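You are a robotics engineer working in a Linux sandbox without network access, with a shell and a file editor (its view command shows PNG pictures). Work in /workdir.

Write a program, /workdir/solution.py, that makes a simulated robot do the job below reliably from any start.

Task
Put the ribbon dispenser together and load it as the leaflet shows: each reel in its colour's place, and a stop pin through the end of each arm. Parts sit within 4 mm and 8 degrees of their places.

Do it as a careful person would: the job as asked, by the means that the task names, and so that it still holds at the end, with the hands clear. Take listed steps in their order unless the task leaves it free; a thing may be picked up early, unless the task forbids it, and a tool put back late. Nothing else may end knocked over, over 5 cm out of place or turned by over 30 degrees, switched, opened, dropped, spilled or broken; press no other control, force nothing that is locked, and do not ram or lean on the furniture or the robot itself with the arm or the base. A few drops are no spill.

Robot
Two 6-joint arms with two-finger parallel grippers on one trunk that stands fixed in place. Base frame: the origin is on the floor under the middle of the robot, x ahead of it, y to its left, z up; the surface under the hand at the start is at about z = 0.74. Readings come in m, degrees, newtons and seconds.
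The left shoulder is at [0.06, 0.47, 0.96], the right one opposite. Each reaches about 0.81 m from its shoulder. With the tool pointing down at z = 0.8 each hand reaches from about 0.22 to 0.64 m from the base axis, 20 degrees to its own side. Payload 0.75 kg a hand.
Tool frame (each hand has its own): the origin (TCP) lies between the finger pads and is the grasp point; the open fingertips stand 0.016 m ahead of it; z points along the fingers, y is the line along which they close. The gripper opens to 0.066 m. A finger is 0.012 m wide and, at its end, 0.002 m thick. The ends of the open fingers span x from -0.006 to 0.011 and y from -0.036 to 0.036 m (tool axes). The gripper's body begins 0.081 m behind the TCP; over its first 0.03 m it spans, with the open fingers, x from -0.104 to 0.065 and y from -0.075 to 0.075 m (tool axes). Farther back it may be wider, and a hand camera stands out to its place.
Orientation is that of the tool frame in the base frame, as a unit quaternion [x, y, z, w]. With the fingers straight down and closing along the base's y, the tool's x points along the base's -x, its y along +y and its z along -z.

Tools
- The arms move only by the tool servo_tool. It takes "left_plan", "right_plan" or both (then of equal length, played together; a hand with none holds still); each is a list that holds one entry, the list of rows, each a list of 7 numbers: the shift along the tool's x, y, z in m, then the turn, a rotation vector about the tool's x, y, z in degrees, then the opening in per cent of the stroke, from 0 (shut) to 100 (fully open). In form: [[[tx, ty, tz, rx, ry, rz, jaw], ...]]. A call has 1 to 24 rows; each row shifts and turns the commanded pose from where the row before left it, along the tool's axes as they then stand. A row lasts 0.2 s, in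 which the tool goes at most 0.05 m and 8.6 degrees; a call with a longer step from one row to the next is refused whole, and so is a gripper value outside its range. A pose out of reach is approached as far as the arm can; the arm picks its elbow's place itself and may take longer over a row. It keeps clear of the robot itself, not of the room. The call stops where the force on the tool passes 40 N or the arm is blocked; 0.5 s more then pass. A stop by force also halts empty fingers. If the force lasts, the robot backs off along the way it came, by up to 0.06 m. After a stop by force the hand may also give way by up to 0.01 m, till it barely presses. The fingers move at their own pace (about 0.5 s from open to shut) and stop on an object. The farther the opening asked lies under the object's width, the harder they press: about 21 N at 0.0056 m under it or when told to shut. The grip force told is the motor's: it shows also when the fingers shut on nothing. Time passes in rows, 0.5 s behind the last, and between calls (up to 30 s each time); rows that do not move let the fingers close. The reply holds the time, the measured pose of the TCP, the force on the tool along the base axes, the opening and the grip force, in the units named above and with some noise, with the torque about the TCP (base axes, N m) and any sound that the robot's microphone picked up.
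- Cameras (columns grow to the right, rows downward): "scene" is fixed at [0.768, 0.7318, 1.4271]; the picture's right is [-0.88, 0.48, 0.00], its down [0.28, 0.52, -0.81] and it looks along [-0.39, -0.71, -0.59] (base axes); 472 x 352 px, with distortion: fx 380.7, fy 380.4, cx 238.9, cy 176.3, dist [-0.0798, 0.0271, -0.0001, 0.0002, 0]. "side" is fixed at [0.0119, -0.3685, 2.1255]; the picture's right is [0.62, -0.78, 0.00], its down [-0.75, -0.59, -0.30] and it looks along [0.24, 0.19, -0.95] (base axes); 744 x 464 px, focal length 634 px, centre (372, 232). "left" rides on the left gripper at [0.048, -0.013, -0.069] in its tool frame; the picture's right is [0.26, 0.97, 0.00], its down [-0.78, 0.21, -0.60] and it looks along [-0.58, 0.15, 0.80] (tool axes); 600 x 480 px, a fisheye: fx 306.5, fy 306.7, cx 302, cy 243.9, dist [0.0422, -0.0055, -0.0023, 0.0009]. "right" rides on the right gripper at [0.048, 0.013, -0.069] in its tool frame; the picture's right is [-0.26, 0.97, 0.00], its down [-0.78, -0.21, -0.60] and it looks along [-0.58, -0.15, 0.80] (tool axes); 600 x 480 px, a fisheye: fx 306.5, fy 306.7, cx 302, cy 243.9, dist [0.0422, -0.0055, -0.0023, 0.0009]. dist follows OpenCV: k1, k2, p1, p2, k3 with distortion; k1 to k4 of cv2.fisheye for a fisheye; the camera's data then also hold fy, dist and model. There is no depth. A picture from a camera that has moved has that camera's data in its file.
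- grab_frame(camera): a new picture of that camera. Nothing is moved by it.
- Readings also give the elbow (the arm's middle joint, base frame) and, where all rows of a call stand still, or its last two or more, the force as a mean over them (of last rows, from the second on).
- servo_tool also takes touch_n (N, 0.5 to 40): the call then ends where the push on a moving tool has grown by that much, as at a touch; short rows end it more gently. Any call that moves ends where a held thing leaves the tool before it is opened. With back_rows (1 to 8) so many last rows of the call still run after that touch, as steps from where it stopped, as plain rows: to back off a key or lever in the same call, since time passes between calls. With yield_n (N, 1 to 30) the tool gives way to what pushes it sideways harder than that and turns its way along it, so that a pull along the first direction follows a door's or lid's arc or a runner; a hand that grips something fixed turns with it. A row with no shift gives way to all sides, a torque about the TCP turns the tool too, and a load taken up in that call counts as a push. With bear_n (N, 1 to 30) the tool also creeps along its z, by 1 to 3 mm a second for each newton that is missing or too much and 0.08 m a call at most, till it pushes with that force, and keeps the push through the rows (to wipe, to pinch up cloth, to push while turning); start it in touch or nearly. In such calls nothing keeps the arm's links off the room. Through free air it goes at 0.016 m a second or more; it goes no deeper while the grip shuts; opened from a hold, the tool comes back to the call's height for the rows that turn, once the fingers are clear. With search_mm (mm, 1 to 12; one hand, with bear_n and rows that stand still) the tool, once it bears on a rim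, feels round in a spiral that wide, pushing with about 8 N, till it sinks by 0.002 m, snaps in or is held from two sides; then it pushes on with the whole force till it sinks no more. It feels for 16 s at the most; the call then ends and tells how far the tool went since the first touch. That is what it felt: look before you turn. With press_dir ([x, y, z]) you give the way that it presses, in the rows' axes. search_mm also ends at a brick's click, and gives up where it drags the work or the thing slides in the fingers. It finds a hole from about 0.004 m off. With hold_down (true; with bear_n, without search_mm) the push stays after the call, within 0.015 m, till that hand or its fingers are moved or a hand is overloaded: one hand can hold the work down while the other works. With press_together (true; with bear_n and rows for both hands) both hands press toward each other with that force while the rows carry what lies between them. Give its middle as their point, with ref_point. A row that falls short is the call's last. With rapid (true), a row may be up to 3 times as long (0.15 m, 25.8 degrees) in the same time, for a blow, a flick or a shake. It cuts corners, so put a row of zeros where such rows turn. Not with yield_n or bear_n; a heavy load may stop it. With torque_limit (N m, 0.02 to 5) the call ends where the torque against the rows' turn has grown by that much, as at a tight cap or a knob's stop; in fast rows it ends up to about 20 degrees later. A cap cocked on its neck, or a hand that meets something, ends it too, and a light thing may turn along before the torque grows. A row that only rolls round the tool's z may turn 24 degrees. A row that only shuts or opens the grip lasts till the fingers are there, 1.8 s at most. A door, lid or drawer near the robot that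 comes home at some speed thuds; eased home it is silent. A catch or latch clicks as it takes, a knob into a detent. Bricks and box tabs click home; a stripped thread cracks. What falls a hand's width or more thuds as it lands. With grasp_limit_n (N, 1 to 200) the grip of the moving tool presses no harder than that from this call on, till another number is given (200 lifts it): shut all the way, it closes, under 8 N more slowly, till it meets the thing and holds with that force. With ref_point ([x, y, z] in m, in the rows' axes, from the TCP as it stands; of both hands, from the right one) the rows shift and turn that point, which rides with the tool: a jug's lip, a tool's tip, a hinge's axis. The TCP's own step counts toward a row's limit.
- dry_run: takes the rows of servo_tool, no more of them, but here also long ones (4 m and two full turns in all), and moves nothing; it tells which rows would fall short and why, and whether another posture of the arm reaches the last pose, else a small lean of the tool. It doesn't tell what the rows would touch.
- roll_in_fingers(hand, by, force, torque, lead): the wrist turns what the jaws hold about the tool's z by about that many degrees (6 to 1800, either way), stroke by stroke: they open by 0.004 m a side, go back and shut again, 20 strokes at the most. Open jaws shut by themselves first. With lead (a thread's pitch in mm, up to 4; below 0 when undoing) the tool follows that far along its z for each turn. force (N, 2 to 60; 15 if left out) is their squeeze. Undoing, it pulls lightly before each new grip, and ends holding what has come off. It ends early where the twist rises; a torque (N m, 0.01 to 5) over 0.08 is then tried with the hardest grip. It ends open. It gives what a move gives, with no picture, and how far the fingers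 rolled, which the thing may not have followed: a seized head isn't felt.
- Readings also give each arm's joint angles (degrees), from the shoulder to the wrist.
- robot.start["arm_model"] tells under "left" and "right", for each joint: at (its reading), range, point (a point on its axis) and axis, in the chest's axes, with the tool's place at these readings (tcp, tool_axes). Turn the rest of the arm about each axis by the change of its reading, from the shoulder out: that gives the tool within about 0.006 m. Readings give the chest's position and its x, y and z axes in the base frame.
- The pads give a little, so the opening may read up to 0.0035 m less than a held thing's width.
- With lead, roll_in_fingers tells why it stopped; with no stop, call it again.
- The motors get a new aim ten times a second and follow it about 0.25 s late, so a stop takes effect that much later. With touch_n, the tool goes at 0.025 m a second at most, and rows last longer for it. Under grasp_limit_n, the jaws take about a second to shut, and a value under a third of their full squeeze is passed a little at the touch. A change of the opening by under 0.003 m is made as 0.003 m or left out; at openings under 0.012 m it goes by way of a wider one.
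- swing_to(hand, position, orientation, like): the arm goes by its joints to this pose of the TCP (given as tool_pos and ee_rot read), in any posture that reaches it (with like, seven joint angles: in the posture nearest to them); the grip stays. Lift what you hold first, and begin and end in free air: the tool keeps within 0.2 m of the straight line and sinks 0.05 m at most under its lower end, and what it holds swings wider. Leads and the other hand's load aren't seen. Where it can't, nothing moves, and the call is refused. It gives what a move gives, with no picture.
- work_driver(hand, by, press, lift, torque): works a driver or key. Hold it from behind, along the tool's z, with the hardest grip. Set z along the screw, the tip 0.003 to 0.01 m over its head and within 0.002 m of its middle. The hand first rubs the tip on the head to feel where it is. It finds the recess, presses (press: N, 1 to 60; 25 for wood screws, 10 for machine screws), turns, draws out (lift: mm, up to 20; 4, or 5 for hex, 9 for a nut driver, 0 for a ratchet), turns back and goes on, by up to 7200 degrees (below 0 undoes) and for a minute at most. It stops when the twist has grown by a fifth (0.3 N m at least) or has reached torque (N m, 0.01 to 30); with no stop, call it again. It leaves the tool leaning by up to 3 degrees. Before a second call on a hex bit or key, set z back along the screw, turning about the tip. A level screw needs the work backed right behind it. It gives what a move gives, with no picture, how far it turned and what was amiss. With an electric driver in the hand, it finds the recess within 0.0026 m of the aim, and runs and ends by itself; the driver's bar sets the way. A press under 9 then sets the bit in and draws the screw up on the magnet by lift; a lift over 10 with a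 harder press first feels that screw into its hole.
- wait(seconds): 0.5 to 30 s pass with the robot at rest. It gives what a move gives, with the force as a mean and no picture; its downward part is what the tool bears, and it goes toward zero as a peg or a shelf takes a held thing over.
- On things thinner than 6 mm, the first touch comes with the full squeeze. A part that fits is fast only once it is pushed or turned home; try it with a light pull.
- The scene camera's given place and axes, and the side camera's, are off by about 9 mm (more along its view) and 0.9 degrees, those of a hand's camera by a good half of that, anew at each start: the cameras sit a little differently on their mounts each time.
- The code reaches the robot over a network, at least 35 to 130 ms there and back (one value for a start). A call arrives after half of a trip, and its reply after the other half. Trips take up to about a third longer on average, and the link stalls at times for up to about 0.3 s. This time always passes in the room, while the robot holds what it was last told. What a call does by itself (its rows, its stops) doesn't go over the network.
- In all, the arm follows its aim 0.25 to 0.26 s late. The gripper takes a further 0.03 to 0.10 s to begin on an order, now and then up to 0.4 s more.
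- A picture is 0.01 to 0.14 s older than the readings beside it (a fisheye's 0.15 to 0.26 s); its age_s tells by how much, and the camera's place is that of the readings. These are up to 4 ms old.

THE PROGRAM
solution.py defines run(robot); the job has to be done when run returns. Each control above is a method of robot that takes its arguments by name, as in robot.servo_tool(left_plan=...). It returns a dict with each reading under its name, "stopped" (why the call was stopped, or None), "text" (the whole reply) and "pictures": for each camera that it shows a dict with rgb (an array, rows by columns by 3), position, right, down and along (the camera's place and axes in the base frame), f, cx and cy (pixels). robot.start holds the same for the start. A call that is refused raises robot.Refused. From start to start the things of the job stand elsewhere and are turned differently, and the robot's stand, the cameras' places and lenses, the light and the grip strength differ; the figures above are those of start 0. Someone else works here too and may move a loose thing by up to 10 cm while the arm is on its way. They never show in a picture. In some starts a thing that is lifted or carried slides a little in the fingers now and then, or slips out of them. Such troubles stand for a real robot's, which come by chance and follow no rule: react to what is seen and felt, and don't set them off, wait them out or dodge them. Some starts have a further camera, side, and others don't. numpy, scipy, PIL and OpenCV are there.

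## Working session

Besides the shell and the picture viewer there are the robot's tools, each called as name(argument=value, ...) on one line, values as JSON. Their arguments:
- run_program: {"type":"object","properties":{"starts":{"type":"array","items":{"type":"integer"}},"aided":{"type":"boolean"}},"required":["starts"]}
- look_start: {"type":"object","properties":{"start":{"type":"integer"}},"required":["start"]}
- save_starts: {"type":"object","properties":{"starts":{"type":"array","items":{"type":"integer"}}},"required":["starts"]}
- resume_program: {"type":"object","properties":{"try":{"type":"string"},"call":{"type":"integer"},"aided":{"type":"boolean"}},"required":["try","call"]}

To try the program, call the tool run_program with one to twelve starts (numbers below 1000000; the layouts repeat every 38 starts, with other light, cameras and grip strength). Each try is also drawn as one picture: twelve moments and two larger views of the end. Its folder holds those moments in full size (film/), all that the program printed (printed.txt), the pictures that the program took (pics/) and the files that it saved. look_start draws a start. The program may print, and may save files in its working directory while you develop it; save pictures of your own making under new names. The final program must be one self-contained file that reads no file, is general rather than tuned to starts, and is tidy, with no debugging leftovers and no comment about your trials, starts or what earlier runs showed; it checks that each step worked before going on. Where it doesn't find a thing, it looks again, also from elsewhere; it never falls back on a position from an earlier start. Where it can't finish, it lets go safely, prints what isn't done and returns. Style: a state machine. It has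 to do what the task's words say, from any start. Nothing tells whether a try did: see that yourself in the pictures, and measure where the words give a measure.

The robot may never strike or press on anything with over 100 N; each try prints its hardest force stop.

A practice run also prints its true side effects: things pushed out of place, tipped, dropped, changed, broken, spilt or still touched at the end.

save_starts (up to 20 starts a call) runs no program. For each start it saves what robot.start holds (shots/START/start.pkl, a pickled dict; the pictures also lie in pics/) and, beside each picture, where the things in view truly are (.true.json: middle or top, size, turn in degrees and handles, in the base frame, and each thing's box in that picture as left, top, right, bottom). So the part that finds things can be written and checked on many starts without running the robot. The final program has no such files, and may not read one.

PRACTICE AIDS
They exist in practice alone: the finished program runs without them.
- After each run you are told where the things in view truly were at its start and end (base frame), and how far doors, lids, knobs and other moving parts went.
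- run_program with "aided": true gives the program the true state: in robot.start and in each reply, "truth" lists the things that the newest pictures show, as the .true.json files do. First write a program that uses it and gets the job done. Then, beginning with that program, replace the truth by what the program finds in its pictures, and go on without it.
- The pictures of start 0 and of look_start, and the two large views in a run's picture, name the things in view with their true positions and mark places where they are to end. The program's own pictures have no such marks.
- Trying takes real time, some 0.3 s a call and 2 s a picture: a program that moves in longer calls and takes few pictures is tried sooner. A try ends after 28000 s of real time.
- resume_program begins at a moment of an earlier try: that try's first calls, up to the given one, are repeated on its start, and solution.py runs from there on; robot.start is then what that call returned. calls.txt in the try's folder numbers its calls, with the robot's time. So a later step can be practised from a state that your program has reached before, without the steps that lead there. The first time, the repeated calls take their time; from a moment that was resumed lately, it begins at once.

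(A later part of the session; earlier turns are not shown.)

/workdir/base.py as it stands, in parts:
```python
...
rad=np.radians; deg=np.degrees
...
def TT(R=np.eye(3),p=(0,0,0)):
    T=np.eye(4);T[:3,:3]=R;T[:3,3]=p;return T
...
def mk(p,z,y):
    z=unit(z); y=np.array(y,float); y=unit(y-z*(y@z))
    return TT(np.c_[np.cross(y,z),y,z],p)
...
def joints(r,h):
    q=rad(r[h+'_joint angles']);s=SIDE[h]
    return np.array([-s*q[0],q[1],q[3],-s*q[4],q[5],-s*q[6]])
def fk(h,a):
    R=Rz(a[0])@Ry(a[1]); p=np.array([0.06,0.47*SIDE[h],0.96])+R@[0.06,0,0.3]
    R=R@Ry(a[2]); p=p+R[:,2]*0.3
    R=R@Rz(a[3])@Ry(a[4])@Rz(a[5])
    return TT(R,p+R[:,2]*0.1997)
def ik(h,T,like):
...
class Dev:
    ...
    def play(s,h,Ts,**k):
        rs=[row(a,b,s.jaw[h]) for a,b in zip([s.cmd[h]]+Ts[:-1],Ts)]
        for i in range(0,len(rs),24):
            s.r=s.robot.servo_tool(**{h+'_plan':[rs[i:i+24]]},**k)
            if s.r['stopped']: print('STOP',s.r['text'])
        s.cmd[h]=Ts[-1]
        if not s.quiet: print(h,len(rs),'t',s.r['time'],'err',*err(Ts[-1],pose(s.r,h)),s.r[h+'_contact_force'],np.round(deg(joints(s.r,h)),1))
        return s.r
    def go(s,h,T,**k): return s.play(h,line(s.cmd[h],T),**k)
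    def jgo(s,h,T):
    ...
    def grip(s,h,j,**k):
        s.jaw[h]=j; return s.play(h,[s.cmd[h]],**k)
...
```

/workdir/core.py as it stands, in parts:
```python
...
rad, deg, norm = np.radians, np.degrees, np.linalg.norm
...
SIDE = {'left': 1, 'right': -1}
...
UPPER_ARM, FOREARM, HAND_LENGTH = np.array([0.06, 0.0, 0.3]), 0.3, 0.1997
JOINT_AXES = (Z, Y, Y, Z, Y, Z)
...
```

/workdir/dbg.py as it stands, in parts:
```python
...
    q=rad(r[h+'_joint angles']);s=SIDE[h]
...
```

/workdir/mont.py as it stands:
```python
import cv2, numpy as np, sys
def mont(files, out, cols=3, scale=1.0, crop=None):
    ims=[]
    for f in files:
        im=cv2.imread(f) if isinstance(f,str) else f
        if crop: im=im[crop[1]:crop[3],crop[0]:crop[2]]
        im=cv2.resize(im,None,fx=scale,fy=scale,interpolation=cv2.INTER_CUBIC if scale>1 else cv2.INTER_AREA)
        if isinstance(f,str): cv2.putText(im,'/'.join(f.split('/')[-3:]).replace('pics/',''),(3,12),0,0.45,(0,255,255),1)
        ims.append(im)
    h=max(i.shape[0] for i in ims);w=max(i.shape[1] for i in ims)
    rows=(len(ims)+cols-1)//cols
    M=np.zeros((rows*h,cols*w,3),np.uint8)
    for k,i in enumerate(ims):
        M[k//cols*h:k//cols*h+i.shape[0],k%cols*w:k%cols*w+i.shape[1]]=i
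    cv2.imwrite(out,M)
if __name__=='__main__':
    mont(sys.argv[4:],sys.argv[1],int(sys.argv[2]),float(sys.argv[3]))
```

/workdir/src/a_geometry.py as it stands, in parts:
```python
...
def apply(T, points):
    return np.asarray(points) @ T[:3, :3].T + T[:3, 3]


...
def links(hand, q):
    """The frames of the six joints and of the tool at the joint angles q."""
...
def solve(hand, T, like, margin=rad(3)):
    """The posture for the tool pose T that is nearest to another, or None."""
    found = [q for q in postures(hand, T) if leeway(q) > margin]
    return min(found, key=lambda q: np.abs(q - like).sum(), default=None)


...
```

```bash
    def __init__(self, view, shape, T, covariance, screens, random, doubt=None):
        self.twist, self.covariance = np.zeros(6), covariance
        self.support = self.evidence = self.surprise = 0.0
        outline = Outline(view, shape, T, screens)
        if len(outline.points) < 8:
            return
        doubt = covariance if doubt is None else doubt
        slopes = outline.slopes(T, outline.pixels(T)[1])
        blur = np.percentile(np.sqrt(((slopes @ doubt) * slopes).sum(1)), 80)
        if blur > 1.8:
            self.twist = search(outline, T, doubt, int(np.clip(blur / 2.5, 1, 8)), random)
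        image, prior = view.channels(shape), np.linalg.inv(covariance)
        for reach, anew in ((4.0, blur > 1.8), (3.0, False), (2.0, True), (2.0, False)):
            now = T @ nudge(self.twist)
            if anew:
                outline = Outline(view, shape, now, screens)
                if outline.clear.sum() < 8:
                    return
            normals, offsets, steepness = outline.measure(image, now, reach)
            slopes = outline.slopes(now, normals)
            weights = outline.weights * outline.clear * np.clip((steepness - 0.7) / 3, 0, 1) / 0.3 ** 2
            step = np.zeros(6)
            for scale in (reach / 2, reach / 3, reach / 4):
                trust = weights / (1 + ((offsets - slopes @ step) / scale) ** 2) ** 2
                information = prior + slopes.T @ (slopes * trust[:, None])
                step = np.linalg.solve(information, slopes.T @ (trust * offsets) - prior @ self.twist)
            self.twist = twist_of(nudge(self.twist) @ nudge(step))
        self.covariance = np.linalg.inv(information)
        self.outline, self.met = outline, (np.abs(offsets - slopes @ step) < 0.9) & (steepness > 1.2)
        counted = outline.weights * outline.clear * np.where(outline.crease, 0.3, 1.0)
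        self.evidence = counted.sum()
        self.support = counted @ self.met / self.evidence
        self.surprise = self.twist @ prior @ self.twist
E
cat > src/d_world.py <<'E'


# ---------------------------------------------------------------- the estimate of robot and parts

FIT_ERROR = spread(0.12, 0.12)
WANDER = spread(0.5, 0.12)
STANDING = spread(np.array([30, 30, 0.4]), np.array([0.15, 0.15, 15]))


class Node:
    """A frame whose pose in its parent's frame is part of the filter's state."""

    def __init__(self, name, parent, pose, columns, shape=None):
        self.name, self.parent, self.pose, self.columns, self.shape = name, parent, pose, columns, shape
        self.lost = False


class Chain:
    """An arm's joints as a frame: their readings are known, their offsets are part of the filter's state."""

    def __init__(self, hand, parent, columns):
        self.hand, self.parent, self.columns = hand, parent, columns
        self.joints, self.offsets, self.width = np.zeros(6), np.zeros(6), STROKE

    @property
    def pose(self):
        return forward(self.hand, self.joints + self.offsets)


class World:
    """A Kalman filter over a tree of frames: the arms' errors, the cameras' mounts and the parts' poses."""

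    def __init__(self):
        self.covariance, self.nodes, self.parts = np.zeros((0, 0)), [], []
        self.random = np.random.default_rng(0)
        self.chain, self.tool, self.camera = {}, {}, {}
        for hand, s in SIDE.items():
            base = self.add(hand + ' base', None, np.eye(4), spread(1.5 * (1 + 0.3 * s), 0.05))
            self.chain[hand] = Chain(hand, base, self.grow(np.diag(rad([0.8, 1, 1.2, 2, 2.5, 2.5]) ** 2)))
            self.tool[hand] = self.add(hand + ' tool', self.chain[hand], np.eye(4), WANDER)
            self.camera[hand] = self.add(hand + ' camera', self.tool[hand], CAMERA_MOUNT[hand],
                                         spread(np.array([3.5, 3.5, 6]), 0.45))

    def grow(self, covariance):
        n = len(self.covariance)
        self.covariance = np.pad(self.covariance, (0, 6))
        self.covariance[n:, n:] = covariance
        return slice(n, n + 6)

    def add(self, name, parent, pose, covariance, shape=None):
        node = Node(name, parent, pose, self.grow(covariance), shape)
        self.nodes.append(node)
        if shape is not None:
            self.parts.append(node)
        return node

    def remove(self, part):
        self.parts.remove(part)

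    def pose(self, node, within=None):
        T = np.eye(4)
        while node is not None:
            T, node = node.pose @ T, node.parent
        return T if within is None else inverse(self.pose(within)) @ T

    def slope(self, node, within=None):
        """How a frame's pose, in the base frame or within another frame, depends on the filter's state."""
        J, T, link = np.zeros((6, len(self.covariance))), np.eye(4), node
        while link is not None:
            own = jacobian(link.hand, link.joints + link.offsets) if isinstance(link, Chain) else np.eye(6)
            J[:, link.columns] = adjoint(inverse(T)) @ own
            T, link = link.pose @ T, link.parent
        return J if within is None else J - adjoint(inverse(T) @ self.pose(within)) @ self.slope(within)

    def doubt(self, node, within=None):
        J = self.slope(node, within)
        return J @ self.covariance @ J.T

    def correct(self, J, prior, twist, posterior):
        """Takes in that a pose with the slope J and the covariance prior was found at twist, with posterior."""
        gain = self.covariance @ J.T @ np.linalg.inv(prior)
        self.covariance = self.covariance - gain @ (prior - posterior) @ gain.T
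        self.covariance = (self.covariance + self.covariance.T) / 2
        change = gain @ twist
        for node in self.nodes:
            node.pose = node.pose @ nudge(change[node.columns])
        for chain in self.chain.values():
            chain.offsets = chain.offsets + change[chain.columns]

    def impose(self, node, within, pose, covariance):
        """Takes in that a frame is known to be at this pose within another, as far as the covariance says."""
        J = self.slope(node, within)
        prior = J @ self.covariance @ J.T + 1e-12 * np.eye(6)
        gain = prior @ np.linalg.inv(prior + covariance)
        self.correct(J, prior, gain @ twist_of(inverse(self.pose(node, within)) @ pose), prior - gain @ prior)

    def loosen(self, node, covariance):
        self.covariance[node.columns, node.columns] += covariance

    def put(self, node, parent, pose, covariance):
        """Forgets what was known of a frame's pose and starts from a new guess."""
        node.parent, node.pose, node.lost = parent, pose, False
        self.covariance[node.columns] = self.covariance[:, node.columns] = 0
        self.loosen(node, covariance)

    def attach(self, node, parent, covariance):
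        """From now on a frame moves with another; in being taken over it may shift by the covariance."""
        F = np.eye(len(self.covariance))
        F[node.columns] = self.slope(node, parent)
        node.pose, node.parent = self.pose(node, parent), parent
        self.covariance = F @ self.covariance @ F.T
        self.loosen(node, covariance)

    def track(self, hand, joints, width):
        """Takes in an arm's readings. The errors that its offsets don't explain change as the arm moves."""
        chain, tool = self.chain[hand], self.tool[hand]
        kept = np.exp(-norm(joints - chain.joints) / 1.0)
        chain.joints, chain.width = joints, width
        tool.pose = nudge(kept * twist_of(tool.pose))
        self.covariance[tool.columns] *= kept
        self.covariance[:, tool.columns] *= kept
        self.loosen(tool, (1 - kept ** 2) * WANDER)

    def tool_at(self, hand, joints):
        """Where the tool truly is when the joints read these angles."""
        chain = self.chain[hand]
        return chain.parent.pose @ forward(hand, joints + chain.offsets) @ self.tool[hand].pose

    def joints_for(self, hand, T, like, margin=rad(3)):
        """What the joints read when the tool truly is at T, or None."""
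        chain = self.chain[hand]
        joints = solve(hand, inverse(chain.parent.pose) @ T @ inverse(self.tool[hand].pose), like, margin)
        return None if joints is None else joints - chain.offsets

    def screens(self, hand, part=None, camera=None):
        """All but one part that may hide something from a hand's camera, where it is or at another pose."""
        back = inverse(self.pose(self.camera[hand]) if camera is None else camera)
        solids = [(np.eye(4) @ back, np.array([[0, 0, 1, -TABLE]]), 0.002)]
        for other in self.parts:
            if other is not part and not other.lost:
                solids += [(back @ self.pose(other), planes, 0.0008) for planes in other.shape.solids]
        solids += [(inverse(self.camera[hand].pose), planes, -0.0015) for planes in Fingers(self.chain[hand].width).solids]
        far = self.chain[OTHER[hand]]
        tool = back @ self.pose(self.tool[far.hand])
        solids += [(tool, planes, -0.0015) for planes in Fingers(far.width).solids]
        balls = np.vstack([carry(tool, hand_balls(far.width)), carry(back, arm_balls(far.hand, far.joints))])
        return Screens(solids, balls[balls[:, 3] > 0] * [1, 1, 1, 1.25])

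    def observe(self, view, part, shape=None, doubt=None, least=0.55):
        """Fits a part to a view and takes the fit in if it is good. Gives True, False, or None if out of sight."""
        camera, shape = self.camera[view.hand], shape or part.shape
        T, J = self.pose(part, camera), self.slope(part, camera)
        if angle_between(T[:3, 3], Z) > 1.1 + np.arctan2(shape.radius, norm(T[:3, 3])):
            return None
        prior = J @ self.covariance @ J.T + FIT_ERROR
        fit = Fit(view, shape, T, prior, self.screens(view.hand, part), self.random, doubt)
        if fit.evidence < 6:
            return None
        if fit.support < least or fit.surprise > 30:
            return False
        self.correct(J, prior, fit.twist, fit.covariance)
        return True

    def begin(self, view):
        """Makes the view's readings the current ones, with the noise that they have."""
        self.track(view.hand, view.joints, view.width)
        self.loosen(self.tool[view.hand], spread(0.1, 0.05))

    def observe_fingers(self, view):
        return self.observe(view, self.tool[view.hand], Fingers(view.width))
E
cat > build.py <<'E'
import sys,glob
src=''.join(open(f).read() for f in sorted(glob.glob('/workdir/src/[a-y]_*.py')))
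open('/workdir/core.py','w').write(src)
if len(sys.argv)>1:
    if sys.argv[1]=='final': open('/workdir/solution.py','w').write(src)
    else: open('/workdir/solution.py','w').write(src+'\n\n'+open('/workdir/src/z_dev.py').read()+'\n\n'+open(sys.argv[1]).read())
E
python3 build.py
cat > dbg.py <<'E'
import core,cv2,numpy as np
from core import *
from mont import mont
FITS=[]
_init=core.Fit.__init__
def _rec(self,view,shape,T,*a,**k):
    _init(self,view,shape,T,*a,**k); self.T=T; self.view=view; self.shape=shape; FITS.append(self)
core.Fit.__init__=_rec
def drawfits(view,fits,sc=1.5,flip=True):
    im=cv2.resize(view.rgb[...,::-1],None,fx=sc,fy=sc,interpolation=cv2.INTER_CUBIC)
    for f in fits:
        if not hasattr(f,'outline'): continue
        uv,_=f.outline.pixels(f.T@nudge(f.twist))
        for p,m,c in zip(uv,f.met,f.outline.clear):
            cv2.circle(im,tuple(((p+0.5)*sc-0.5).round().astype(int)),1,(0,255,0) if m and c else (0,0,255) if c else (255,128,0),-1)
    return np.ascontiguousarray(im[::-1,::-1]) if flip else im
def rjoints(r,h):
    T=shift(r[h+'_tool_pos']); T[:3,:3]=Rotation.from_quat(r[h+'_ee_rot']).as_matrix()
    q=rad(r[h+'_joint angles']);s=SIDE[h]
    return solve(h,T,np.array([-s*q[0],q[1],q[3],-s*q[4],q[5],-s*q[6]]),-1)
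def sd(C): s=np.sqrt(np.diag(C)); return np.r_[s[:3]*1000,deg(s[3:])].round(2)
def tw(t): return np.r_[t[:3]*1000,deg(t[3:])].round(2)
E
cat > t10.py <<'E'
from dbg import *
import pickle,time
np.set_printoptions(suppress=True,linewidth=200)
L=pickle.load(open('runs/005_start16/log.pkl','rb')); s0=pickle.load(open('shots/16/start.pkl','rb'))
W=World()
for h in SIDE: W.track(h,rjoints(s0,h),0.066)
for h in SIDE:
    v=View(s0['pictures'][h],h,rjoints(s0,h),s0[h+'_gripper_width']); W.begin(v); print(W.observe_fingers(v),FITS[-1].support,tw(FITS[-1].twist),sd(W.doubt(W.camera[h],W.tool[h])))
th={(t['name'],tuple(t['centre'])):t for l in L[:5] for t in l['truth']}
for t in th.values():
    c=t['centre'];y=rad(t['yaw']);print(t['name'],c,t['yaw'])
    if 'foot' in t['name']: W.add('foot',None,standing(c[0],c[1],FOOT_TOP,y),STANDING/25,FOOT)
    if 'upright' in t['name']: W.add('upright',None,standing(c[0],c[1],.76,y),STANDING/25,UPRIGHT)
    if 'reel' in t['name']: W.add('reel',None,standing(c[0],c[1],.7705,y),STANDING/25,REEL)
    if 'pin' in t['name']: W.add('pin',None,standing(c[0],c[1],.759,y),STANDING/25,PIN)
ims=[]
for i,l in enumerate(L[:11]):
    t0=time.time();FITS.clear()
    W.track('right',rjoints(l['r'],'right'),0.066)
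    v=View(l['pic'],'left',rjoints(l['r'],'left'),l['r']['left_gripper_width']); W.begin(v)
    out=[]
    for p in W.parts:
        n=len(FITS);r=W.observe(v,p)
        if r is not None: f=FITS[-1];out.append('%s %s %.2f/%.0f/%.0f'%(p.name[:4],'ok' if r else 'BAD',f.support,f.evidence,f.surprise))
    print(i,'%.1fs'%(time.time()-t0),'; '.join(out)); ims.append(drawfits(v,FITS))
for p in W.parts: print(p.name,tw(twist_of(p.pose)),sd(W.doubt(p)))
print(deg(W.chain['left'].offsets),sd(W.doubt(W.camera['left'],W.tool['left'])))
mont([ims[i] for i in (0,2,5,8)],'v/a.png',2,1)
E
python3 t10.py
```

```text
True 0.9761904761904764 [-2.49  0.65 -2.1   0.18 -0.7  -0.28] [0.41 0.33 0.16 0.21 0.23 0.13]
True 0.9880952380952382 [ 4.52 -0.65 -4.58 -0.02 -0.07  0.03] [0.37 0.31 0.15 0.2  0.2  0.12]
dispenser foot [0.484, 0.075, 0.754] -180.0
dispenser upright [0.589, 0.272, 0.806] -11.0
ribbon reel [0.404, 0.432, 0.77] -97.0
ribbon reel [0.312, -0.358, 0.77] -92.0
ribbon reel [0.31, 0.358, 0.77] -97.0
ribbon reel [0.396, -0.361, 0.771] -92.0
ribbon reel [0.299, 0.272, 0.77] -97.0
ribbon reel [0.317, -0.186, 0.77] -92.0
ribbon reel [0.321, 0.443, 0.77] -97.0
ribbon reel [0.383, 0.262, 0.77] -97.0
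ribbon reel [0.362, -0.276, 0.77] 0.0
ribbon reel [0.401, -0.189, 0.77] -92.0
stop pin [0.54, -0.205, 0.761] -92.0
stop pin [0.538, -0.255, 0.761] -92.0
stop pin [0.537, -0.305, 0.761] -92.0
stop pin [0.535, -0.355, 0.761] -92.0
0 1.0s foot ok 1.00/22/0; upri ok 0.79/61/0; reel ok 0.96/26/0
1 0.1s foot ok 1.00/22/1; upri ok 0.77/64/1
2 0.2s foot ok 1.00/7/0; upri ok 0.75/62/1
3 0.1s upri ok 0.77/51/2; reel ok 1.00/6/0
4 0.4s upri ok 0.87/61/5; reel ok 0.96/31/1; reel ok 0.90/10/0; reel ok 0.85/16/0
5 0.5s upri ok 0.90/45/3; reel ok 1.00/31/1; reel ok 1.00/23/0; reel ok 1.00/31/0
6 0.2s upri ok 0.89/41/5; reel ok 1.00/30/1; reel ok 0.99/13/0; reel ok 0.91/32/1; reel ok 1.00/31/1
7 0.2s upri ok 0.76/52/2; reel ok 1.00/15/2
8 0.8s foot ok 1.00/7/1; upri ok 0.90/38/1; reel ok 0.87/16/0; reel ok 1.00/32/3; reel ok 0.95/6/0; pin ok 0.84/17/0; pin ok 0.81/14/1; pin ok 0.82/14/0; pin ok 0.89/13/0
9 0.1s foot ok 1.00/7/0; upri ok 0.80/43/1
10 0.1s foot ok 0.97/15/1; upri BAD 0.50/54/7
foot [ 484.99   75.03  768.01   -0.01   -0.01 -179.58] [1.41 1.61 0.08 0.03 0.03 0.24]
upright [589.45 271.77 760.11   0.     0.02 -10.87] [1.43 1.77 0.07 0.03 0.03 0.22]
reel [404.14 432.91 770.49   0.     0.01 -96.89] [1.54 1.65 0.08 0.03 0.03 2.99]
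reel [ 312.  -358.   770.5   -0.    -0.   -92. ] [6.   6.   0.08 0.03 0.03 3.  ]
reel [309.3  357.99 770.48  -0.     0.01 -98.  ] [1.53 1.51 0.08 0.03 0.03 2.9 ]
reel [ 394.79 -365.48  770.5    -0.      0.    -92.4 ] [2.38 2.39 0.08 0.03 0.03 2.99]
reel [298.29 272.25 770.48  -0.     0.   -97.08] [1.52 1.41 0.08 0.03 0.03 3.  ]
reel [ 317.  -186.   770.5   -0.    -0.   -92. ] [6.   6.   0.08 0.03 0.03 3.  ]
reel [320.   443.75 770.49  -0.     0.   -97.  ] [1.54 1.68 0.08 0.03 0.03 3.  ]
reel [382.6  261.53 770.46  -0.01   0.01 -96.95] [1.52 1.38 0.08 0.03 0.03 2.99]
reel [ 362.  -276.   770.5    0.     0.     0. ] [6.   6.   0.08 0.03 0.03 3.  ]
reel [ 400.52 -190.37  770.5     0.     -0.    -91.99] [2.24 1.93 0.08 0.03 0.03 3.  ]
pin [ 540.6  -206.22  759.     -0.      0.    -92.  ] [1.96 1.93 0.08 0.03 0.03 3.  ]
pin [ 538.8  -251.16  759.     -0.      0.    -92.01] [2.34 2.07 0.08 0.03 0.03 3.  ]
pin [ 536.94 -305.78  759.     -0.      0.    -92.  ] [2.66 2.21 0.08 0.03 0.03 3.  ]
pin [ 534.87 -352.23  759.     -0.      0.    -92.01] [2.9  2.36 0.08 0.03 0.03 3.  ]
[-0.11675962  0.01849498 -0.13223101  0.19525878 -0.11520002  1.42205368] [0.23 0.16 0.14 0.07 0.11 0.11]
```

View /workdir/v/a.png

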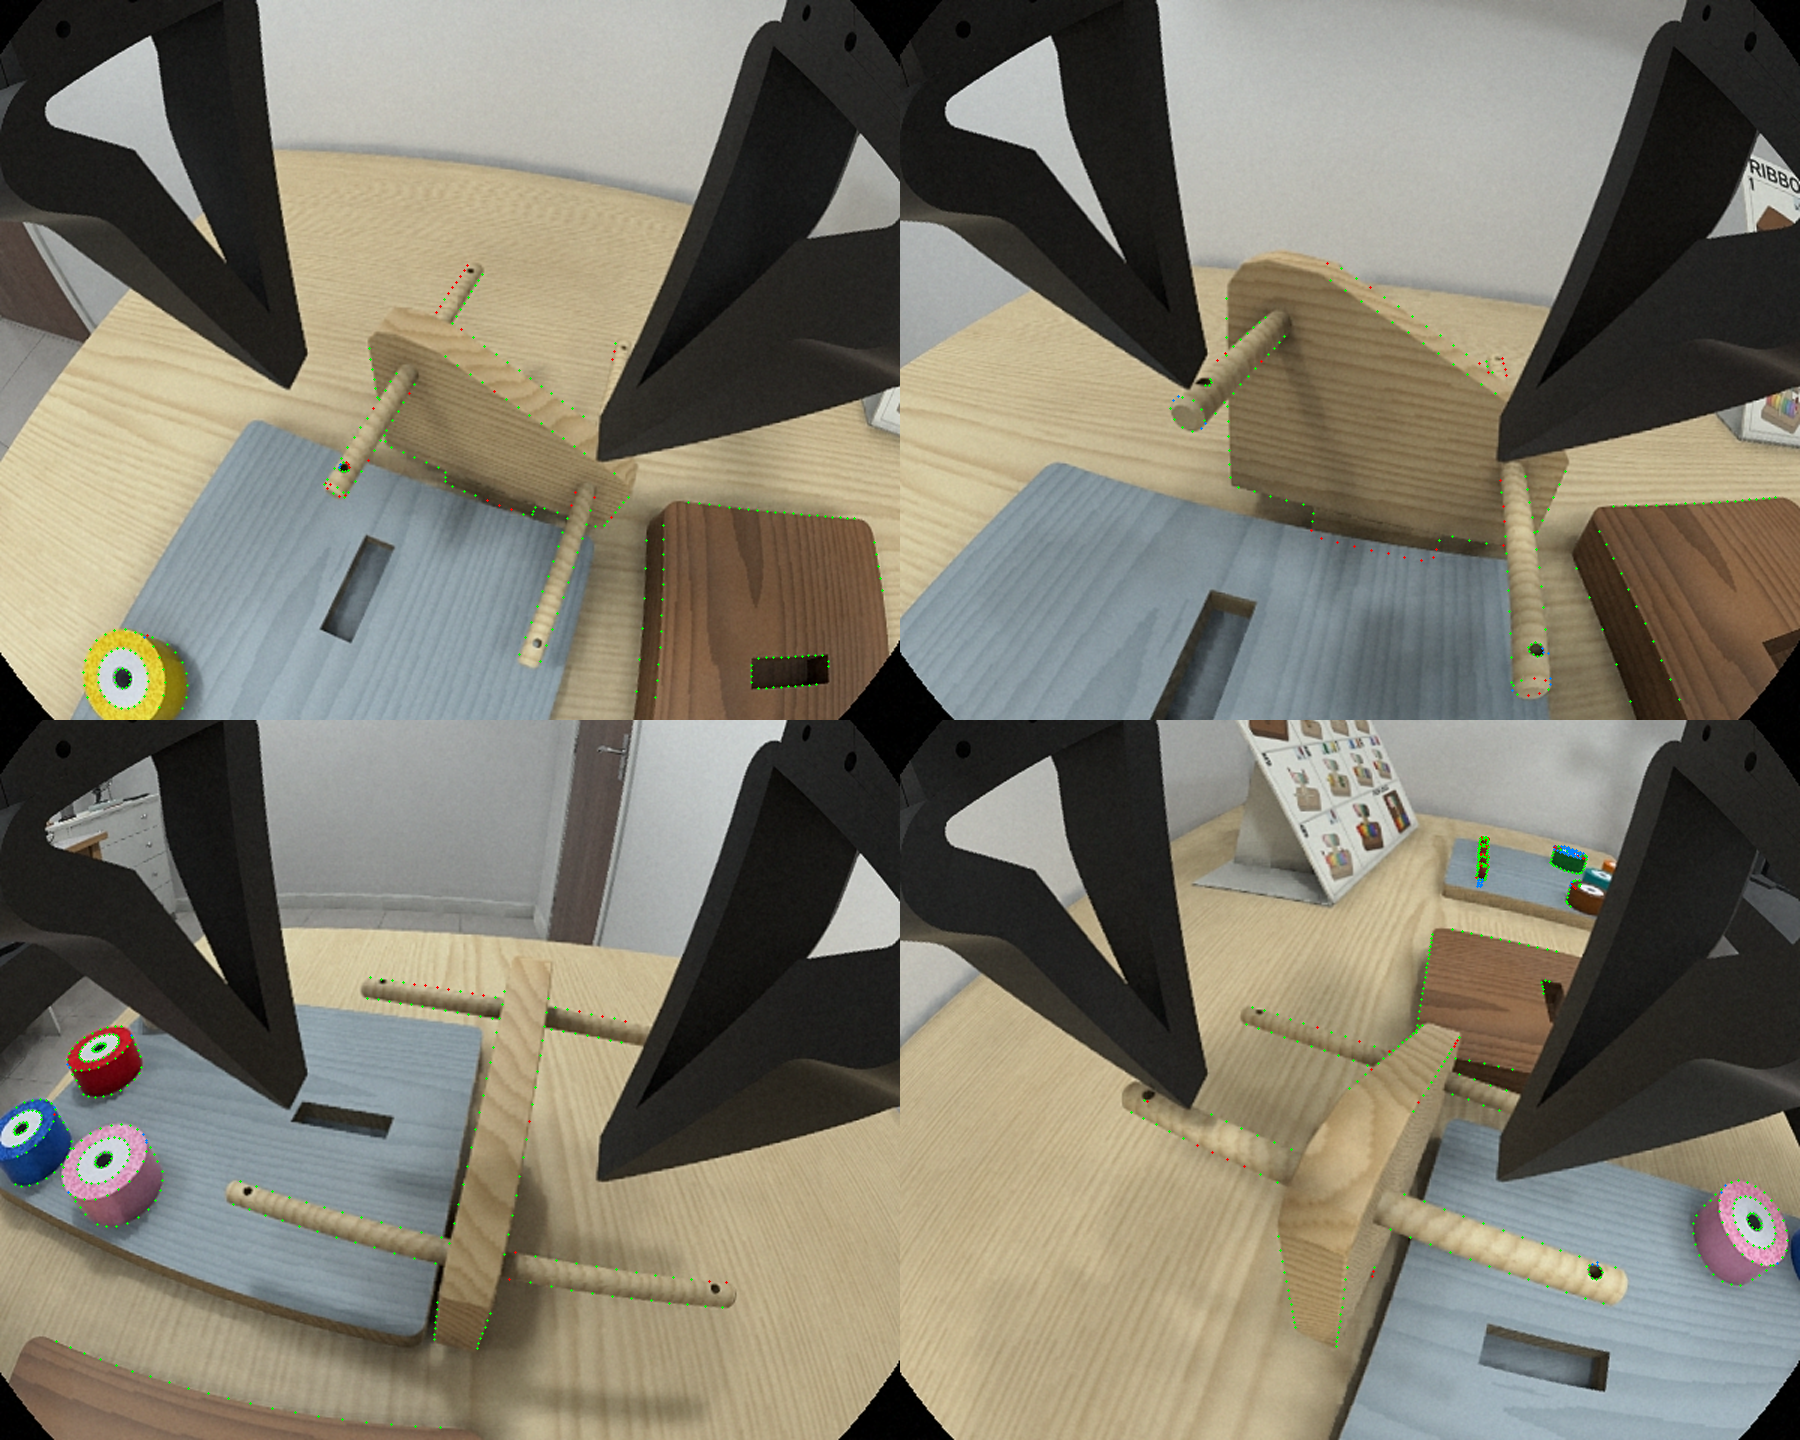

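```bash
cd /workdir && cat > t11.py <<'E'
from dbg import *
import pickle
np.set_printoptions(suppress=True,linewidth=200,precision=2)
def grav(h,q):
    F=links(h,q); ms=[(1,0.8,apply(F[1],UPPER_ARM*0.7)),(2,0.75,apply(F[2],Z*0.16)),(4,0.9,apply(F[5],Z*0.09))]
    return np.array([sum(m*9.8*np.cross(c-F[j][:3,3],-Z)@(F[j][:3,:3]@JOINT_AXES[j]) for k,m,c in ms if k>=j) for j in range(6)])
for run in ('005_start16','006_start1'):
    L=pickle.load(open(f'runs/{run}/log.pkl','rb'))
    for h in SIDE:
        E=[];prev=None
        for l in L:
            q=rjoints(l['r'],h); c=solve(h,l['cmd'][h],q,-1)
            if c is None: continue
            if prev is not None and np.abs(c-prev).max()>0.01: E.append(np.r_[deg(c-q),deg(c-prev),grav(h,q)])
            prev=c
        E=np.array(E)
        if len(E)<8: continue
        for j in range(6):
            m=np.abs(E[:,6+j])>3; A=np.c_[np.ones(m.sum()),np.sign(E[m,6+j]),E[m,12+j],np.sign(E[m,6+j])*np.abs(E[m,12+j])]
            for cols in ([0,1],[1,2],[1,2,3]):
                x=np.linalg.lstsq(A[:,cols],E[m,j],rcond=None)[0]; print(run,h,j,m.sum(),cols,x,'res %.2f'%(A[:,cols]@x-E[m,j]).std(),'g',E[m,12+j].min().round(1),E[m,12+j].max().round(1))
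rec=pickle.load(open('runs/006_start1/rec.pkl','rb'))
for t,a,b,j,f in rec[5:]: print(deg(a[0]-rec[0][1][0]).round(2),deg(a-b))
E
python3 t11.py
```

```text
005_start16 left 0 18 [0, 1] [-0.08  0.23] res 0.13 g 0.0 0.0
005_start16 left 0 18 [1, 2] [0.23 0.  ] res 0.13 g 0.0 0.0
005_start16 left 0 18 [1, 2, 3] [0.23 0.   0.  ] res 0.13 g 0.0 0.0
005_start16 left 1 26 [0, 1] [-0.61  0.49] res 0.49 g 4.1 10.2
005_start16 left 1 26 [1, 2] [ 0.53 -0.08] res 0.42 g 4.1 10.2
005_start16 left 1 26 [1, 2, 3] [ 0.69 -0.08 -0.02] res 0.42 g 4.1 10.2
005_start16 left 2 26 [0, 1] [ 0.55 -0.04] res 0.82 g 2.8 3.8
005_start16 left 2 26 [1, 2] [-0.03  0.15] res 0.81 g 2.8 3.8
005_start16 left 2 26 [1, 2, 3] [ 1.8   0.15 -0.51] res 0.80 g 2.8 3.8
005_start16 left 3 20 [0, 1] [0.42 0.05] res 0.45 g -0.3 0.2
005_start16 left 3 20 [1, 2] [-0.05 -0.99] res 0.46 g -0.3 0.2
005_start16 left 3 20 [1, 2, 3] [-0.08 -0.98  0.33] res 0.46 g -0.3 0.2
005_start16 left 4 26 [0, 1] [-0.47 -0.05] res 0.49 g -0.1 0.5
005_start16 left 4 26 [1, 2] [-0.09 -1.16] res 0.53 g -0.1 0.5
005_start16 left 4 26 [1, 2, 3] [-0.21 -0.61  1.43] res 0.51 g -0.1 0.5
005_start16 left 5 26 [0, 1] [-0.23  0.34] res 0.36 g 0.0 0.0
005_start16 left 5 26 [1, 2] [0.34 0.  ] res 0.36 g 0.0 0.0
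005_start16 left 5 26 [1, 2, 3] [0.34 0.   0.  ] res 0.36 g 0.0 0.0
0.0 [ 0.57  0.42 -0.36  0.61  0.1   0.04]
0.25 [ 0.62  0.5  -0.17  0.79  0.03 -0.17]
0.5 [ 0.52  0.32  0.2   0.46 -0.18  0.1 ]
0.75 [ 0.32  0.29  0.42  0.62 -0.23  0.08]
1.0 [ 0.54  0.4   0.47  0.6  -0.11 -0.11]
1.25 [0.48 0.32 0.67 0.14 0.02 0.21]
1.5 [ 0.53  0.4   0.53  0.44 -0.06  0.  ]
1.75 [0.55 0.28 0.66 0.17 0.05 0.07]
2.0 [ 0.61  0.31  0.52  0.6  -0.01 -0.19]
2.25 [ 0.59  0.23  0.55  0.79 -0.38 -0.33]
2.5 [ 0.47  0.48  0.53  0.39 -0.23  0.02]
2.75 [ 0.56  0.51  0.64  0.2  -0.03  0.1 ]
3.0 [ 0.6   0.47  0.31  0.56 -0.16 -0.13]
3.0 [ 0.44  0.33  0.35  0.37 -0.26 -0.1 ]
3.0 [ 0.42  0.32  0.38  0.26 -0.28 -0.1 ]
3.0 [ 0.42  0.3   0.38  0.27 -0.28 -0.12]
2.75 [ 0.15  0.07  0.03  0.04 -0.06  0.39]
2.5 [-0.11 -0.17 -0.01 -0.08 -0.26  0.55]
2.25 [-0.08 -0.41 -0.23  0.04 -0.12  0.43]
2.0 [-0.14 -0.61 -0.4   0.   -0.19  0.07]
1.75 [-0.27 -0.73 -0.42 -0.01 -0.35  0.21]
1.5 [-0.24 -0.77 -0.32 -0.13 -0.31  0.16]
1.25 [-0.22 -0.79 -0.56  0.36 -0.38 -0.04]
1.0 [-0.38 -0.73 -0.4  -0.28 -0.52  0.38]
0.75 [-0.3  -0.86 -0.36  0.01 -0.42  0.34]
0.5 [-0.13 -0.66 -0.52  0.03 -0.07  0.14]
0.25 [-0.32 -0.88 -0.37 -0.1  -0.37  0.06]
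0.0 [-0.29 -0.8  -0.42 -0.01 -0.5  -0.06]
0.0 [-0.24 -0.74 -0.37 -0.07 -0.34  0.03]
0.0 [-0.24 -0.74 -0.39  0.03 -0.33  0.02]
0.0 [-0.3  -0.79 -0.34  0.05 -0.55 -0.15]
1.0 [ 0.51  0.29  0.68  0.06 -0.16  0.75]
1.0 [ 0.47  0.28  0.56  0.18 -0.21  0.56]
2.0 [ 0.55  0.65  0.48  0.52 -0.03  0.26]
2.0 [ 0.56  0.64  0.4   0.62 -0.04  0.14]
3.0 [ 0.46  0.52  0.59  0.32 -0.06  0.55]
3.0 [ 0.43  0.48  0.52  0.33 -0.11  0.38]
2.0 [-0.32 -0.53 -0.53  0.23 -0.58 -0.19]
2.0 [-0.2  -0.5  -0.49  0.49 -0.44 -0.17]
1.0 [-0.26 -0.93 -0.29 -0.1  -0.43 -0.05]
1.0 [-0.22 -0.87 -0.13 -0.19 -0.26  0.22]
0.0 [-0.38 -0.97 -0.06 -0.44 -0.41  0.34]
0.0 [-0.41 -1.    0.04 -0.46 -0.49  0.21]
```

```bash
cd /workdir && cat > solution.py <<'E'
import sys; sys.path.insert(0,'/workdir')
from base import *
np.set_printoptions(suppress=True,linewidth=200,precision=2)
def run(robot):
    d=Dev(robot); d.quiet=True; rng=np.random.default_rng(0); rec=[]
    print(robot.dry_run(left_plan=[[[0,0,0.01,0,0,0,100]]]))
    print(robot.dry_run(left_plan=[[[-0.9,0,0.01,0,0,0,100]]]))
    d.jgo('right',mk([0.25,-0.4,1.05],[0,0,-1],[0,1,0]))
    for h in SIDE:
        s=SIDE[h]
        for k in range(22):
            P=[rng.uniform(0.28,0.5),s*rng.uniform(0.1,0.4),rng.uniform(0.98,1.05)]
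            t=rad(rng.uniform(0,65)); az=np.arctan2(P[1]-s*.47,P[0]-.06)+rng.uniform(-.6,.6)
            T=mk(P,[np.sin(t)*np.cos(az),np.sin(t)*np.sin(az),-np.cos(t)],[-np.sin(az),np.cos(az),0])
            if d.jgo(h,T) is None: continue
            a=ik(h,T,joints(d.r,h)); sg=rng.choice([-1,1],6)
            for st in (2.5,-1,-2.5,0.5,3):
                d.play(h,[fk(h,a+rad(st)*sg)]); r1=d.r
                rec.append((h,k,st,sg,a+rad(st)*sg,{k:v for k,v in d.r.items() if k!='pictures'}))
            d.r=robot.wait(seconds=1.0); rec.append((h,k,99,sg,a+rad(st)*sg,{k:v for k,v in d.r.items() if k!='pictures'}))
        d.jgo(h,mk([0.25,s*0.4,1.05],[0,0,-1],[0,1,0]))
    pickle.dump(rec,open('rec.pkl','wb'))
    d.quiet=False
    T=mk([0.40,0.07,0.80],[0,0,-1],[0,1,0]); d.jgo('left',TT(p=[0,0,.15])@T); d.go('left',T); d.grip('left',0)
    r=robot.servo_tool(left_plan=[[[0,0,0.004,0,0,0,0]]*12],touch_n=4); print(r['text'],r['stopped']); print({k:v for k,v in r.items() if k not in('pictures','text')})
    r=robot.wait(seconds=1); print(r['left_tool_pos'],r['left_contact_force'])
    r=robot.servo_tool(left_plan=[[[0,0,0,0,0,0,0]]*2]); print(r['left_tool_pos'],r['left_contact_force'])
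    r=robot.servo_tool(left_plan=[[[0,0,-0.025,0,0,0,0]]*2]); print(r['left_tool_pos'],r['left_ee_rot'],r['left_contact_force'])
    r=robot.servo_tool(left_plan=[[[0,0,0.01,0,0,0,0]]*2]); print(r['left_tool_pos'],r['left_ee_rot'],r['left_contact_force'])
    T=mk([0.40,0.07,0.85],[0,0,-1],[0,1,0]); q=Rot.from_matrix(T[:3,:3]).as_quat()
    r=robot.swing_to(hand='left',position=[0.40,0.07,0.85],orientation=list(map(float,q))); print(r['text'])
    d.cmd['left']=T; d.r=r
    d.go('left',TT(p=[0,0,-.05])@T)
    r=robot.servo_tool(left_plan=[[[0,0,0,0,0,0,0]]*15],bear_n=4); print(r['text'])
    r=robot.servo_tool(left_plan=[[[0,0,-0.025,0,0,0,0]]*2]); print(r['left_tool_pos'],r['left_ee_rot'],r['left_contact_force'])
E
```

```text
(no output)
```

run_program(starts=[0])

```text
start 0: the program crashed; ended at 4 s after 6 calls; force stops 0; side effects: none; picture: runs/007_start0/film.png
truly, at the start (base frame, m): dispenser foot middle [0.445, 0.018, 0.754], turned 83.0 degrees; dispenser upright middle [0.49, 0.341, 0.81], turned -87.0 degrees; ribbon reel middle [0.376, 0.421, 0.77], turned -87.0 degrees; ribbon reel middle [0.302, -0.364, 0.77], turned -89.0 degrees; ribbon reel middle [0.281, 0.34, 0.77], turned -27.0 degrees; ribbon reel middle [0.386, -0.362, 0.77], turned -89.0 degrees; ribbon reel middle [0.301, 0.245, 0.77], turned -87.0 degrees; ribbon reel middle [0.297, -0.192, 0.77], turned -89.0 degrees; ribbon reel middle [0.292, 0.417, 0.77], turned -87.0 degrees; ribbon reel middle [0.385, 0.249, 0.77], turned -87.0 degrees; ribbon reel middle [0.342, -0.278, 0.77], turned -95.0 degrees; ribbon reel middle [0.381, -0.19, 0.77], turned -89.0 degrees; stop pin middle [0.52, -0.197, 0.761], turned -89.0 degrees; stop pin middle [0.522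, -0.247, 0.761], turned -89.0 degrees; stop pin middle [0.523, -0.297, 0.761], turned -89.0 degrees; stop pin middle [0.524, -0.347, 0.761], turned -89.0 degrees
truly, at the end (base frame, m): dispenser foot middle [0.445, 0.018, 0.754], turned 83.0 degrees; dispenser upright middle [0.49, 0.341, 0.81], turned -87.0 degrees; ribbon reel middle [0.376, 0.421, 0.77], turned -87.0 degrees; ribbon reel middle [0.302, -0.364, 0.77], turned -89.0 degrees; ribbon reel middle [0.281, 0.34, 0.77], turned -27.0 degrees; ribbon reel middle [0.386, -0.362, 0.77], turned -89.0 degrees; ribbon reel middle [0.301, 0.245, 0.77], turned -87.0 degrees; ribbon reel middle [0.297, -0.192, 0.77], turned -89.0 degrees; ribbon reel middle [0.292, 0.417, 0.77], turned -87.0 degrees; ribbon reel middle [0.385, 0.249, 0.77], turned -87.0 degrees; ribbon reel middle [0.342, -0.278, 0.77], turned -95.0 degrees; ribbon reel middle [0.381, -0.19, 0.77], turned -89.0 degrees; stop pin middle [0.52, -0.197, 0.761], turned -89.0 degrees; stop pin middle [0.522, -0.247, 0.761], turned -89.0 degrees; stop pin middle [0.523, -0.297, 0.761], turned -89.0 degrees; stop pin middle [0.524, -0.347, 0.761], turned -89.0 degrees
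{'stopped': None, 'text': 'every row is in reach', 'every row is in reach': '', 'pictures': {}}
{'stopped': None, 'text': 'left hand would fall short: row 1 (row 1: the arm is stretched; short by 0.738 m and 0.0 degrees; no clear posture reaches the last pose from here)', 'left hand would fall short': 'row 1 (row 1: the arm is stretched; short by 0.738 m and 0.0 degrees; no clear posture reaches the last pose from here)', 'pictures': {}}
Traceback (most recent call last):
  File "solution.py", line 18, in run
    d.play(h,[fk(h,a+rad(st)*sg)]); r1=d.r
    ~~~~~~^^^^^^^^^^^^^^^^^^^^^^^^
  File "/workdir/base.py", line 67, in play
    s.r=s.robot.servo_tool(**{h+'_plan':[rs[i:i+24]]},**k)
        ~~~~~~~~~~~~~~~~~~^^^^^^^^^^^^^^^^^^^^^^^^^^^^^^^^
Refused: row 1 steps farther than a row can; nothing moved
```

```bash
cd /workdir && python3 - <<'E'
s=open('solution.py').read()
s=s.replace("d.play(h,[fk(h,a+rad(st)*sg)]); r1=d.r","a0=ik(h,d.cmd[h],a); d.play(h,[fk(h,a0+(a+rad(st)*sg-a0)*f/3) for f in (1,2,3)])")
open('solution.py','w').write(s)
E
```

```text
(no output)
```

run_program(starts=[0])

```text
start 0: the program crashed; ended at 98 s after 71 calls; force stops 0; side effects: none; picture: runs/008_start0/film.png
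truly, at the start (base frame, m): dispenser foot middle [0.445, 0.018, 0.754], turned 83.0 degrees; dispenser upright middle [0.49, 0.341, 0.81], turned -87.0 degrees; ribbon reel middle [0.376, 0.421, 0.77], turned -87.0 degrees; ribbon reel middle [0.302, -0.364, 0.77], turned -89.0 degrees; ribbon reel middle [0.281, 0.34, 0.77], turned -27.0 degrees; ribbon reel middle [0.386, -0.362, 0.77], turned -89.0 degrees; ribbon reel middle [0.301, 0.245, 0.77], turned -87.0 degrees; ribbon reel middle [0.297, -0.192, 0.77], turned -89.0 degrees; ribbon reel middle [0.292, 0.417, 0.77], turned -87.0 degrees; ribbon reel middle [0.385, 0.249, 0.77], turned -87.0 degrees; ribbon reel middle [0.342, -0.278, 0.77], turned -95.0 degrees; ribbon reel middle [0.381, -0.19, 0.77], turned -89.0 degrees; stop pin middle [0.52, -0.197, 0.761], turned -89.0 degrees; stop pin middle [0.522, -0.247, 0.761], turned -89.0 degrees; stop pin middle [0.523, -0.297, 0.761], turned -89.0 degrees; stop pin middle [0.524, -0.347, 0.761], turned -89.0 degrees
truly, at the end (base frame, m): dispenser foot middle [0.445, 0.018, 0.754], turned 83.0 degrees; dispenser upright middle [0.49, 0.341, 0.81], turned -87.0 degrees; ribbon reel middle [0.376, 0.421, 0.77], turned -87.0 degrees; ribbon reel middle [0.302, -0.364, 0.77], turned -89.0 degrees; ribbon reel middle [0.281, 0.34, 0.77], turned -27.0 degrees; ribbon reel middle [0.386, -0.362, 0.77], turned -89.0 degrees; ribbon reel middle [0.301, 0.245, 0.77], turned -87.0 degrees; ribbon reel middle [0.297, -0.192, 0.77], turned -89.0 degrees; ribbon reel middle [0.292, 0.417, 0.77], turned -87.0 degrees; ribbon reel middle [0.385, 0.249, 0.77], turned -87.0 degrees; ribbon reel middle [0.342, -0.278, 0.77], turned -95.0 degrees; ribbon reel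 middle [0.381, -0.19, 0.77], turned -89.0 degrees; stop pin middle [0.52, -0.197, 0.761], turned -89.0 degrees; stop pin middle [0.522, -0.247, 0.761], turned -89.0 degrees; stop pin middle [0.523, -0.297, 0.761], turned -89.0 degrees; stop pin middle [0.524, -0.347, 0.761], turned -89.0 degrees
{'stopped': None, 'text': 'every row is in reach', 'every row is in reach': '', 'pictures': {}}
{'stopped': None, 'text': 'left hand would fall short: row 1 (row 1: the arm is stretched; short by 0.738 m and 0.0 degrees; no clear posture reaches the last pose from here)', 'left hand would fall short': 'row 1 (row 1: the arm is stretched; short by 0.738 m and 0.0 degrees; no clear posture reaches the last pose from here)', 'pictures': {}}
Traceback (most recent call last):
  File "solution.py", line 18, in run
    a0=ik(h,d.cmd[h],a); d.play(h,[fk(h,a0+(a+rad(st)*sg-a0)*f/3) for f in (1,2,3)])
                         ~~~~~~^^^^^^^^^^^^^^^^^^^^^^^^^^^^^^^^^^^^^^^^^^^^^^^^^^^^^
  File "/workdir/base.py", line 67, in play
    s.r=s.robot.servo_tool(**{h+'_plan':[rs[i:i+24]]},**k)
        ~~~~~~~~~~~~~~~~~~^^^^^^^^^^^^^^^^^^^^^^^^^^^^^^^^
Refused: row 1 steps farther than a row can; nothing moved
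```

```bash
cd /workdir && python3 - <<'E'
s=open('solution.py').read()
s=s.replace("a0=ik(h,d.cmd[h],a); d.play(h,[fk(h,a0+(a+rad(st)*sg-a0)*f/3) for f in (1,2,3)])","d.play(h,[fk(h,a0+(a+rad(st)*sg-a0)*f/3) for f in (1,2,3)]); a0=a+rad(st)*sg")
s=s.replace("sg=rng.choice([-1,1],6)","sg=rng.choice([-1,1],6); a0=a\n            if abs(a[4])<0.25 or a[2]<0.45: continue")
open('solution.py','w').write(s)
E
```

```text
(no output)
```

run_program(starts=[0])

```text
start 0: the program ran to its end; ended at 453 s after 315 calls; force stops 0; side effects: none; picture: runs/009_start0/film.png
truly, at the start (base frame, m): dispenser foot middle [0.445, 0.018, 0.754], turned 83.0 degrees; dispenser upright middle [0.49, 0.341, 0.81], turned -87.0 degrees; ribbon reel middle [0.376, 0.421, 0.77], turned -87.0 degrees; ribbon reel middle [0.302, -0.364, 0.77], turned -89.0 degrees; ribbon reel middle [0.281, 0.34, 0.77], turned -27.0 degrees; ribbon reel middle [0.386, -0.362, 0.77], turned -89.0 degrees; ribbon reel middle [0.301, 0.245, 0.77], turned -87.0 degrees; ribbon reel middle [0.297, -0.192, 0.77], turned -89.0 degrees; ribbon reel middle [0.292, 0.417, 0.77], turned -87.0 degrees; ribbon reel middle [0.385, 0.249, 0.77], turned -87.0 degrees; ribbon reel middle [0.342, -0.278, 0.77], turned -95.0 degrees; ribbon reel middle [0.381, -0.19, 0.77], turned -89.0 degrees; stop pin middle [0.52, -0.197, 0.761], turned -89.0 degrees; stop pin middle [0.522, -0.247, 0.761], turned -89.0 degrees; stop pin middle [0.523, -0.297, 0.761], turned -89.0 degrees; stop pin middle [0.524, -0.347, 0.761], turned -89.0 degrees
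truly, at the end (base frame, m): dispenser foot middle [0.445, 0.018, 0.754], turned 83.0 degrees; dispenser upright middle [0.49, 0.341, 0.81], turned -87.0 degrees; ribbon reel middle [0.376, 0.421, 0.77], turned -87.0 degrees; ribbon reel middle [0.302, -0.364, 0.77], turned -89.0 degrees; ribbon reel middle [0.281, 0.34, 0.77], turned -27.0 degrees; ribbon reel middle [0.386, -0.362, 0.77], turned -89.0 degrees; ribbon reel middle [0.301, 0.245, 0.77], turned -87.0 degrees; ribbon reel middle [0.297, -0.192, 0.77], turned -89.0 degrees; ribbon reel middle [0.292, 0.417, 0.77], turned -87.0 degrees; ribbon reel middle [0.385, 0.249, 0.77], turned -87.0 degrees; ribbon reel middle [0.342, -0.278, 0.77], turned -95.0 degrees; ribbon reel middle [0.381, -0.19, 0.77], turned -89.0 degrees; stop pin middle [0.52, -0.197, 0.761], turned -89.0 degrees; stop pin middle [0.522, -0.247, 0.761], turned -89.0 degrees; stop pin middle [0.523, -0.297, 0.761], turned -89.0 degrees; stop pin middle [0.524, -0.347, 0.761], turned -89.0 degrees
': 0.0659, 'right_gripper_force': 0.0, 'right_joint angles': [19.9, -30.5, 0.0, 120.6, 0.6, 89.3, 19.3], 'right_elbow': [-0.035, -0.5041, 1.249], "left joints allow a turn about the tool's z of": [190.0, -150.0], 'chest position': [0.0001, -0.0001, 0.9599], 'chest axes': [[1.0, 0.0, 0.0], [0.0, 1.0, 0.0], [0.0, 0.0, 1.0]], 'stopped in row 2 (left hand)': "the force on the tool changed by as much as was asked; the commanded pose now lies on the row's line, as far along as the tool got"}
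[0.605, 0.1331, 0.8833] [5.3, -3.0, 0.3]
[0.605, 0.1331, 0.8833] [5.2, -3.3, -0.7]
[0.5793, 0.1471, 0.9206] [0.151, 0.936, -0.081, 0.307] [6.7, -4.3, -1.4]
[0.5854, 0.1423, 0.9142] [0.151, 0.935, -0.082, 0.309] [-6.2, 4.1, 1.2]
time: 447.3
left_tool_pos: [0.3977, 0.0753, 0.8404]
left_ee_rot: [0.002, 1.0, 0.01, -0.007]
left_contact_force: [-5.6, 6.2, -0.6]
left_ft_torque: [-0.01, -0.02, -0.08]
left_gripper_width: 0.0
left_gripper_force: 15.9
left_joint angles: [49.5, 41.5, 0.0, 69.0, -0.1, 70.9, 49.3]
left_elbow: [0.218, 0.2849, 1.145]
right_tool_pos: [0.2486, -0.3996, 1.0485]
right_ee_rot: [-0.005, 1.0, 0.006, 0.003]
right_contact_force: [0.2, -0.5, -0.7]
right_ft_torque: [0.06, -0.07, -0.02]
right_gripper_width: 0.0659
right_gripper_force: 0.0
right_joint angles: [19.9, -30.5, 0.0, 120.6, 0.6, 89.3, 19.3]
right_elbow: [-0.035, -0.5041, 1.249]
chest position: [0.0001, -0.0001, 0.9599]
chest axes: [[1.0, 0.0, 0.0], [0.0, 1.0, 0.0], [0.0, 0.0, 1.0]]
left 2 t 448.2 err [-0.4  3.3 -4.1] [ 0.8  0.5 -0.1] [0.1, -0.1, 1.6] [-49.5  45.6  70.5   0.1  64.9 -49.4]
time: 451.9
left_tool_pos: [0.3997, 0.073, 0.784]
left_ee_rot: [0.0, 1.0, 0.006, -0.004]
left_contact_force: [1.4, -1.8, 5.2]
left_mean force: [0.48, -0.45, 5.87]
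left_ft_torque: [0.08, 0.15, 0.0]
left_gripper_width: 0.0
left_gripper_force: 16.1
left_joint angles: [49.5, 46.7, 0.0, 70.8, -0.1, 63.4, 49.5]
left_elbow: [0.2279, 0.2729, 1.1219]
right_tool_pos: [0.2486, -0.3996, 1.0486]
right_ee_rot: [-0.005, 1.0, 0.006, 0.003]
right_contact_force: [-0.8, 0.7, -0.4]
right_mean force: [-0.09, -0.14, -0.22]
right_ft_torque: [0.01, -0.04, 0.01]
right_gripper_width: 0.0659
right_gripper_force: 0.0
right_joint angles: [19.9, -30.5, 0.0, 120.6, 0.6, 89.3, 19.3]
right_elbow: [-0.035, -0.5041, 1.249]
left joints allow a turn about the tool's z of: [220.0, -120.0]
chest position: [0.0, -0.0001, 0.9599]
chest axes: [[1.0, 0.0, 0.0001], [0.0, 1.0, 0.0], [-0.0001, 0.0, 1.0]]
[0.3952, 0.078, 0.8157] [0.0, 1.0, 0.02, -0.016] [0.7, -0.5, -3.1]
```

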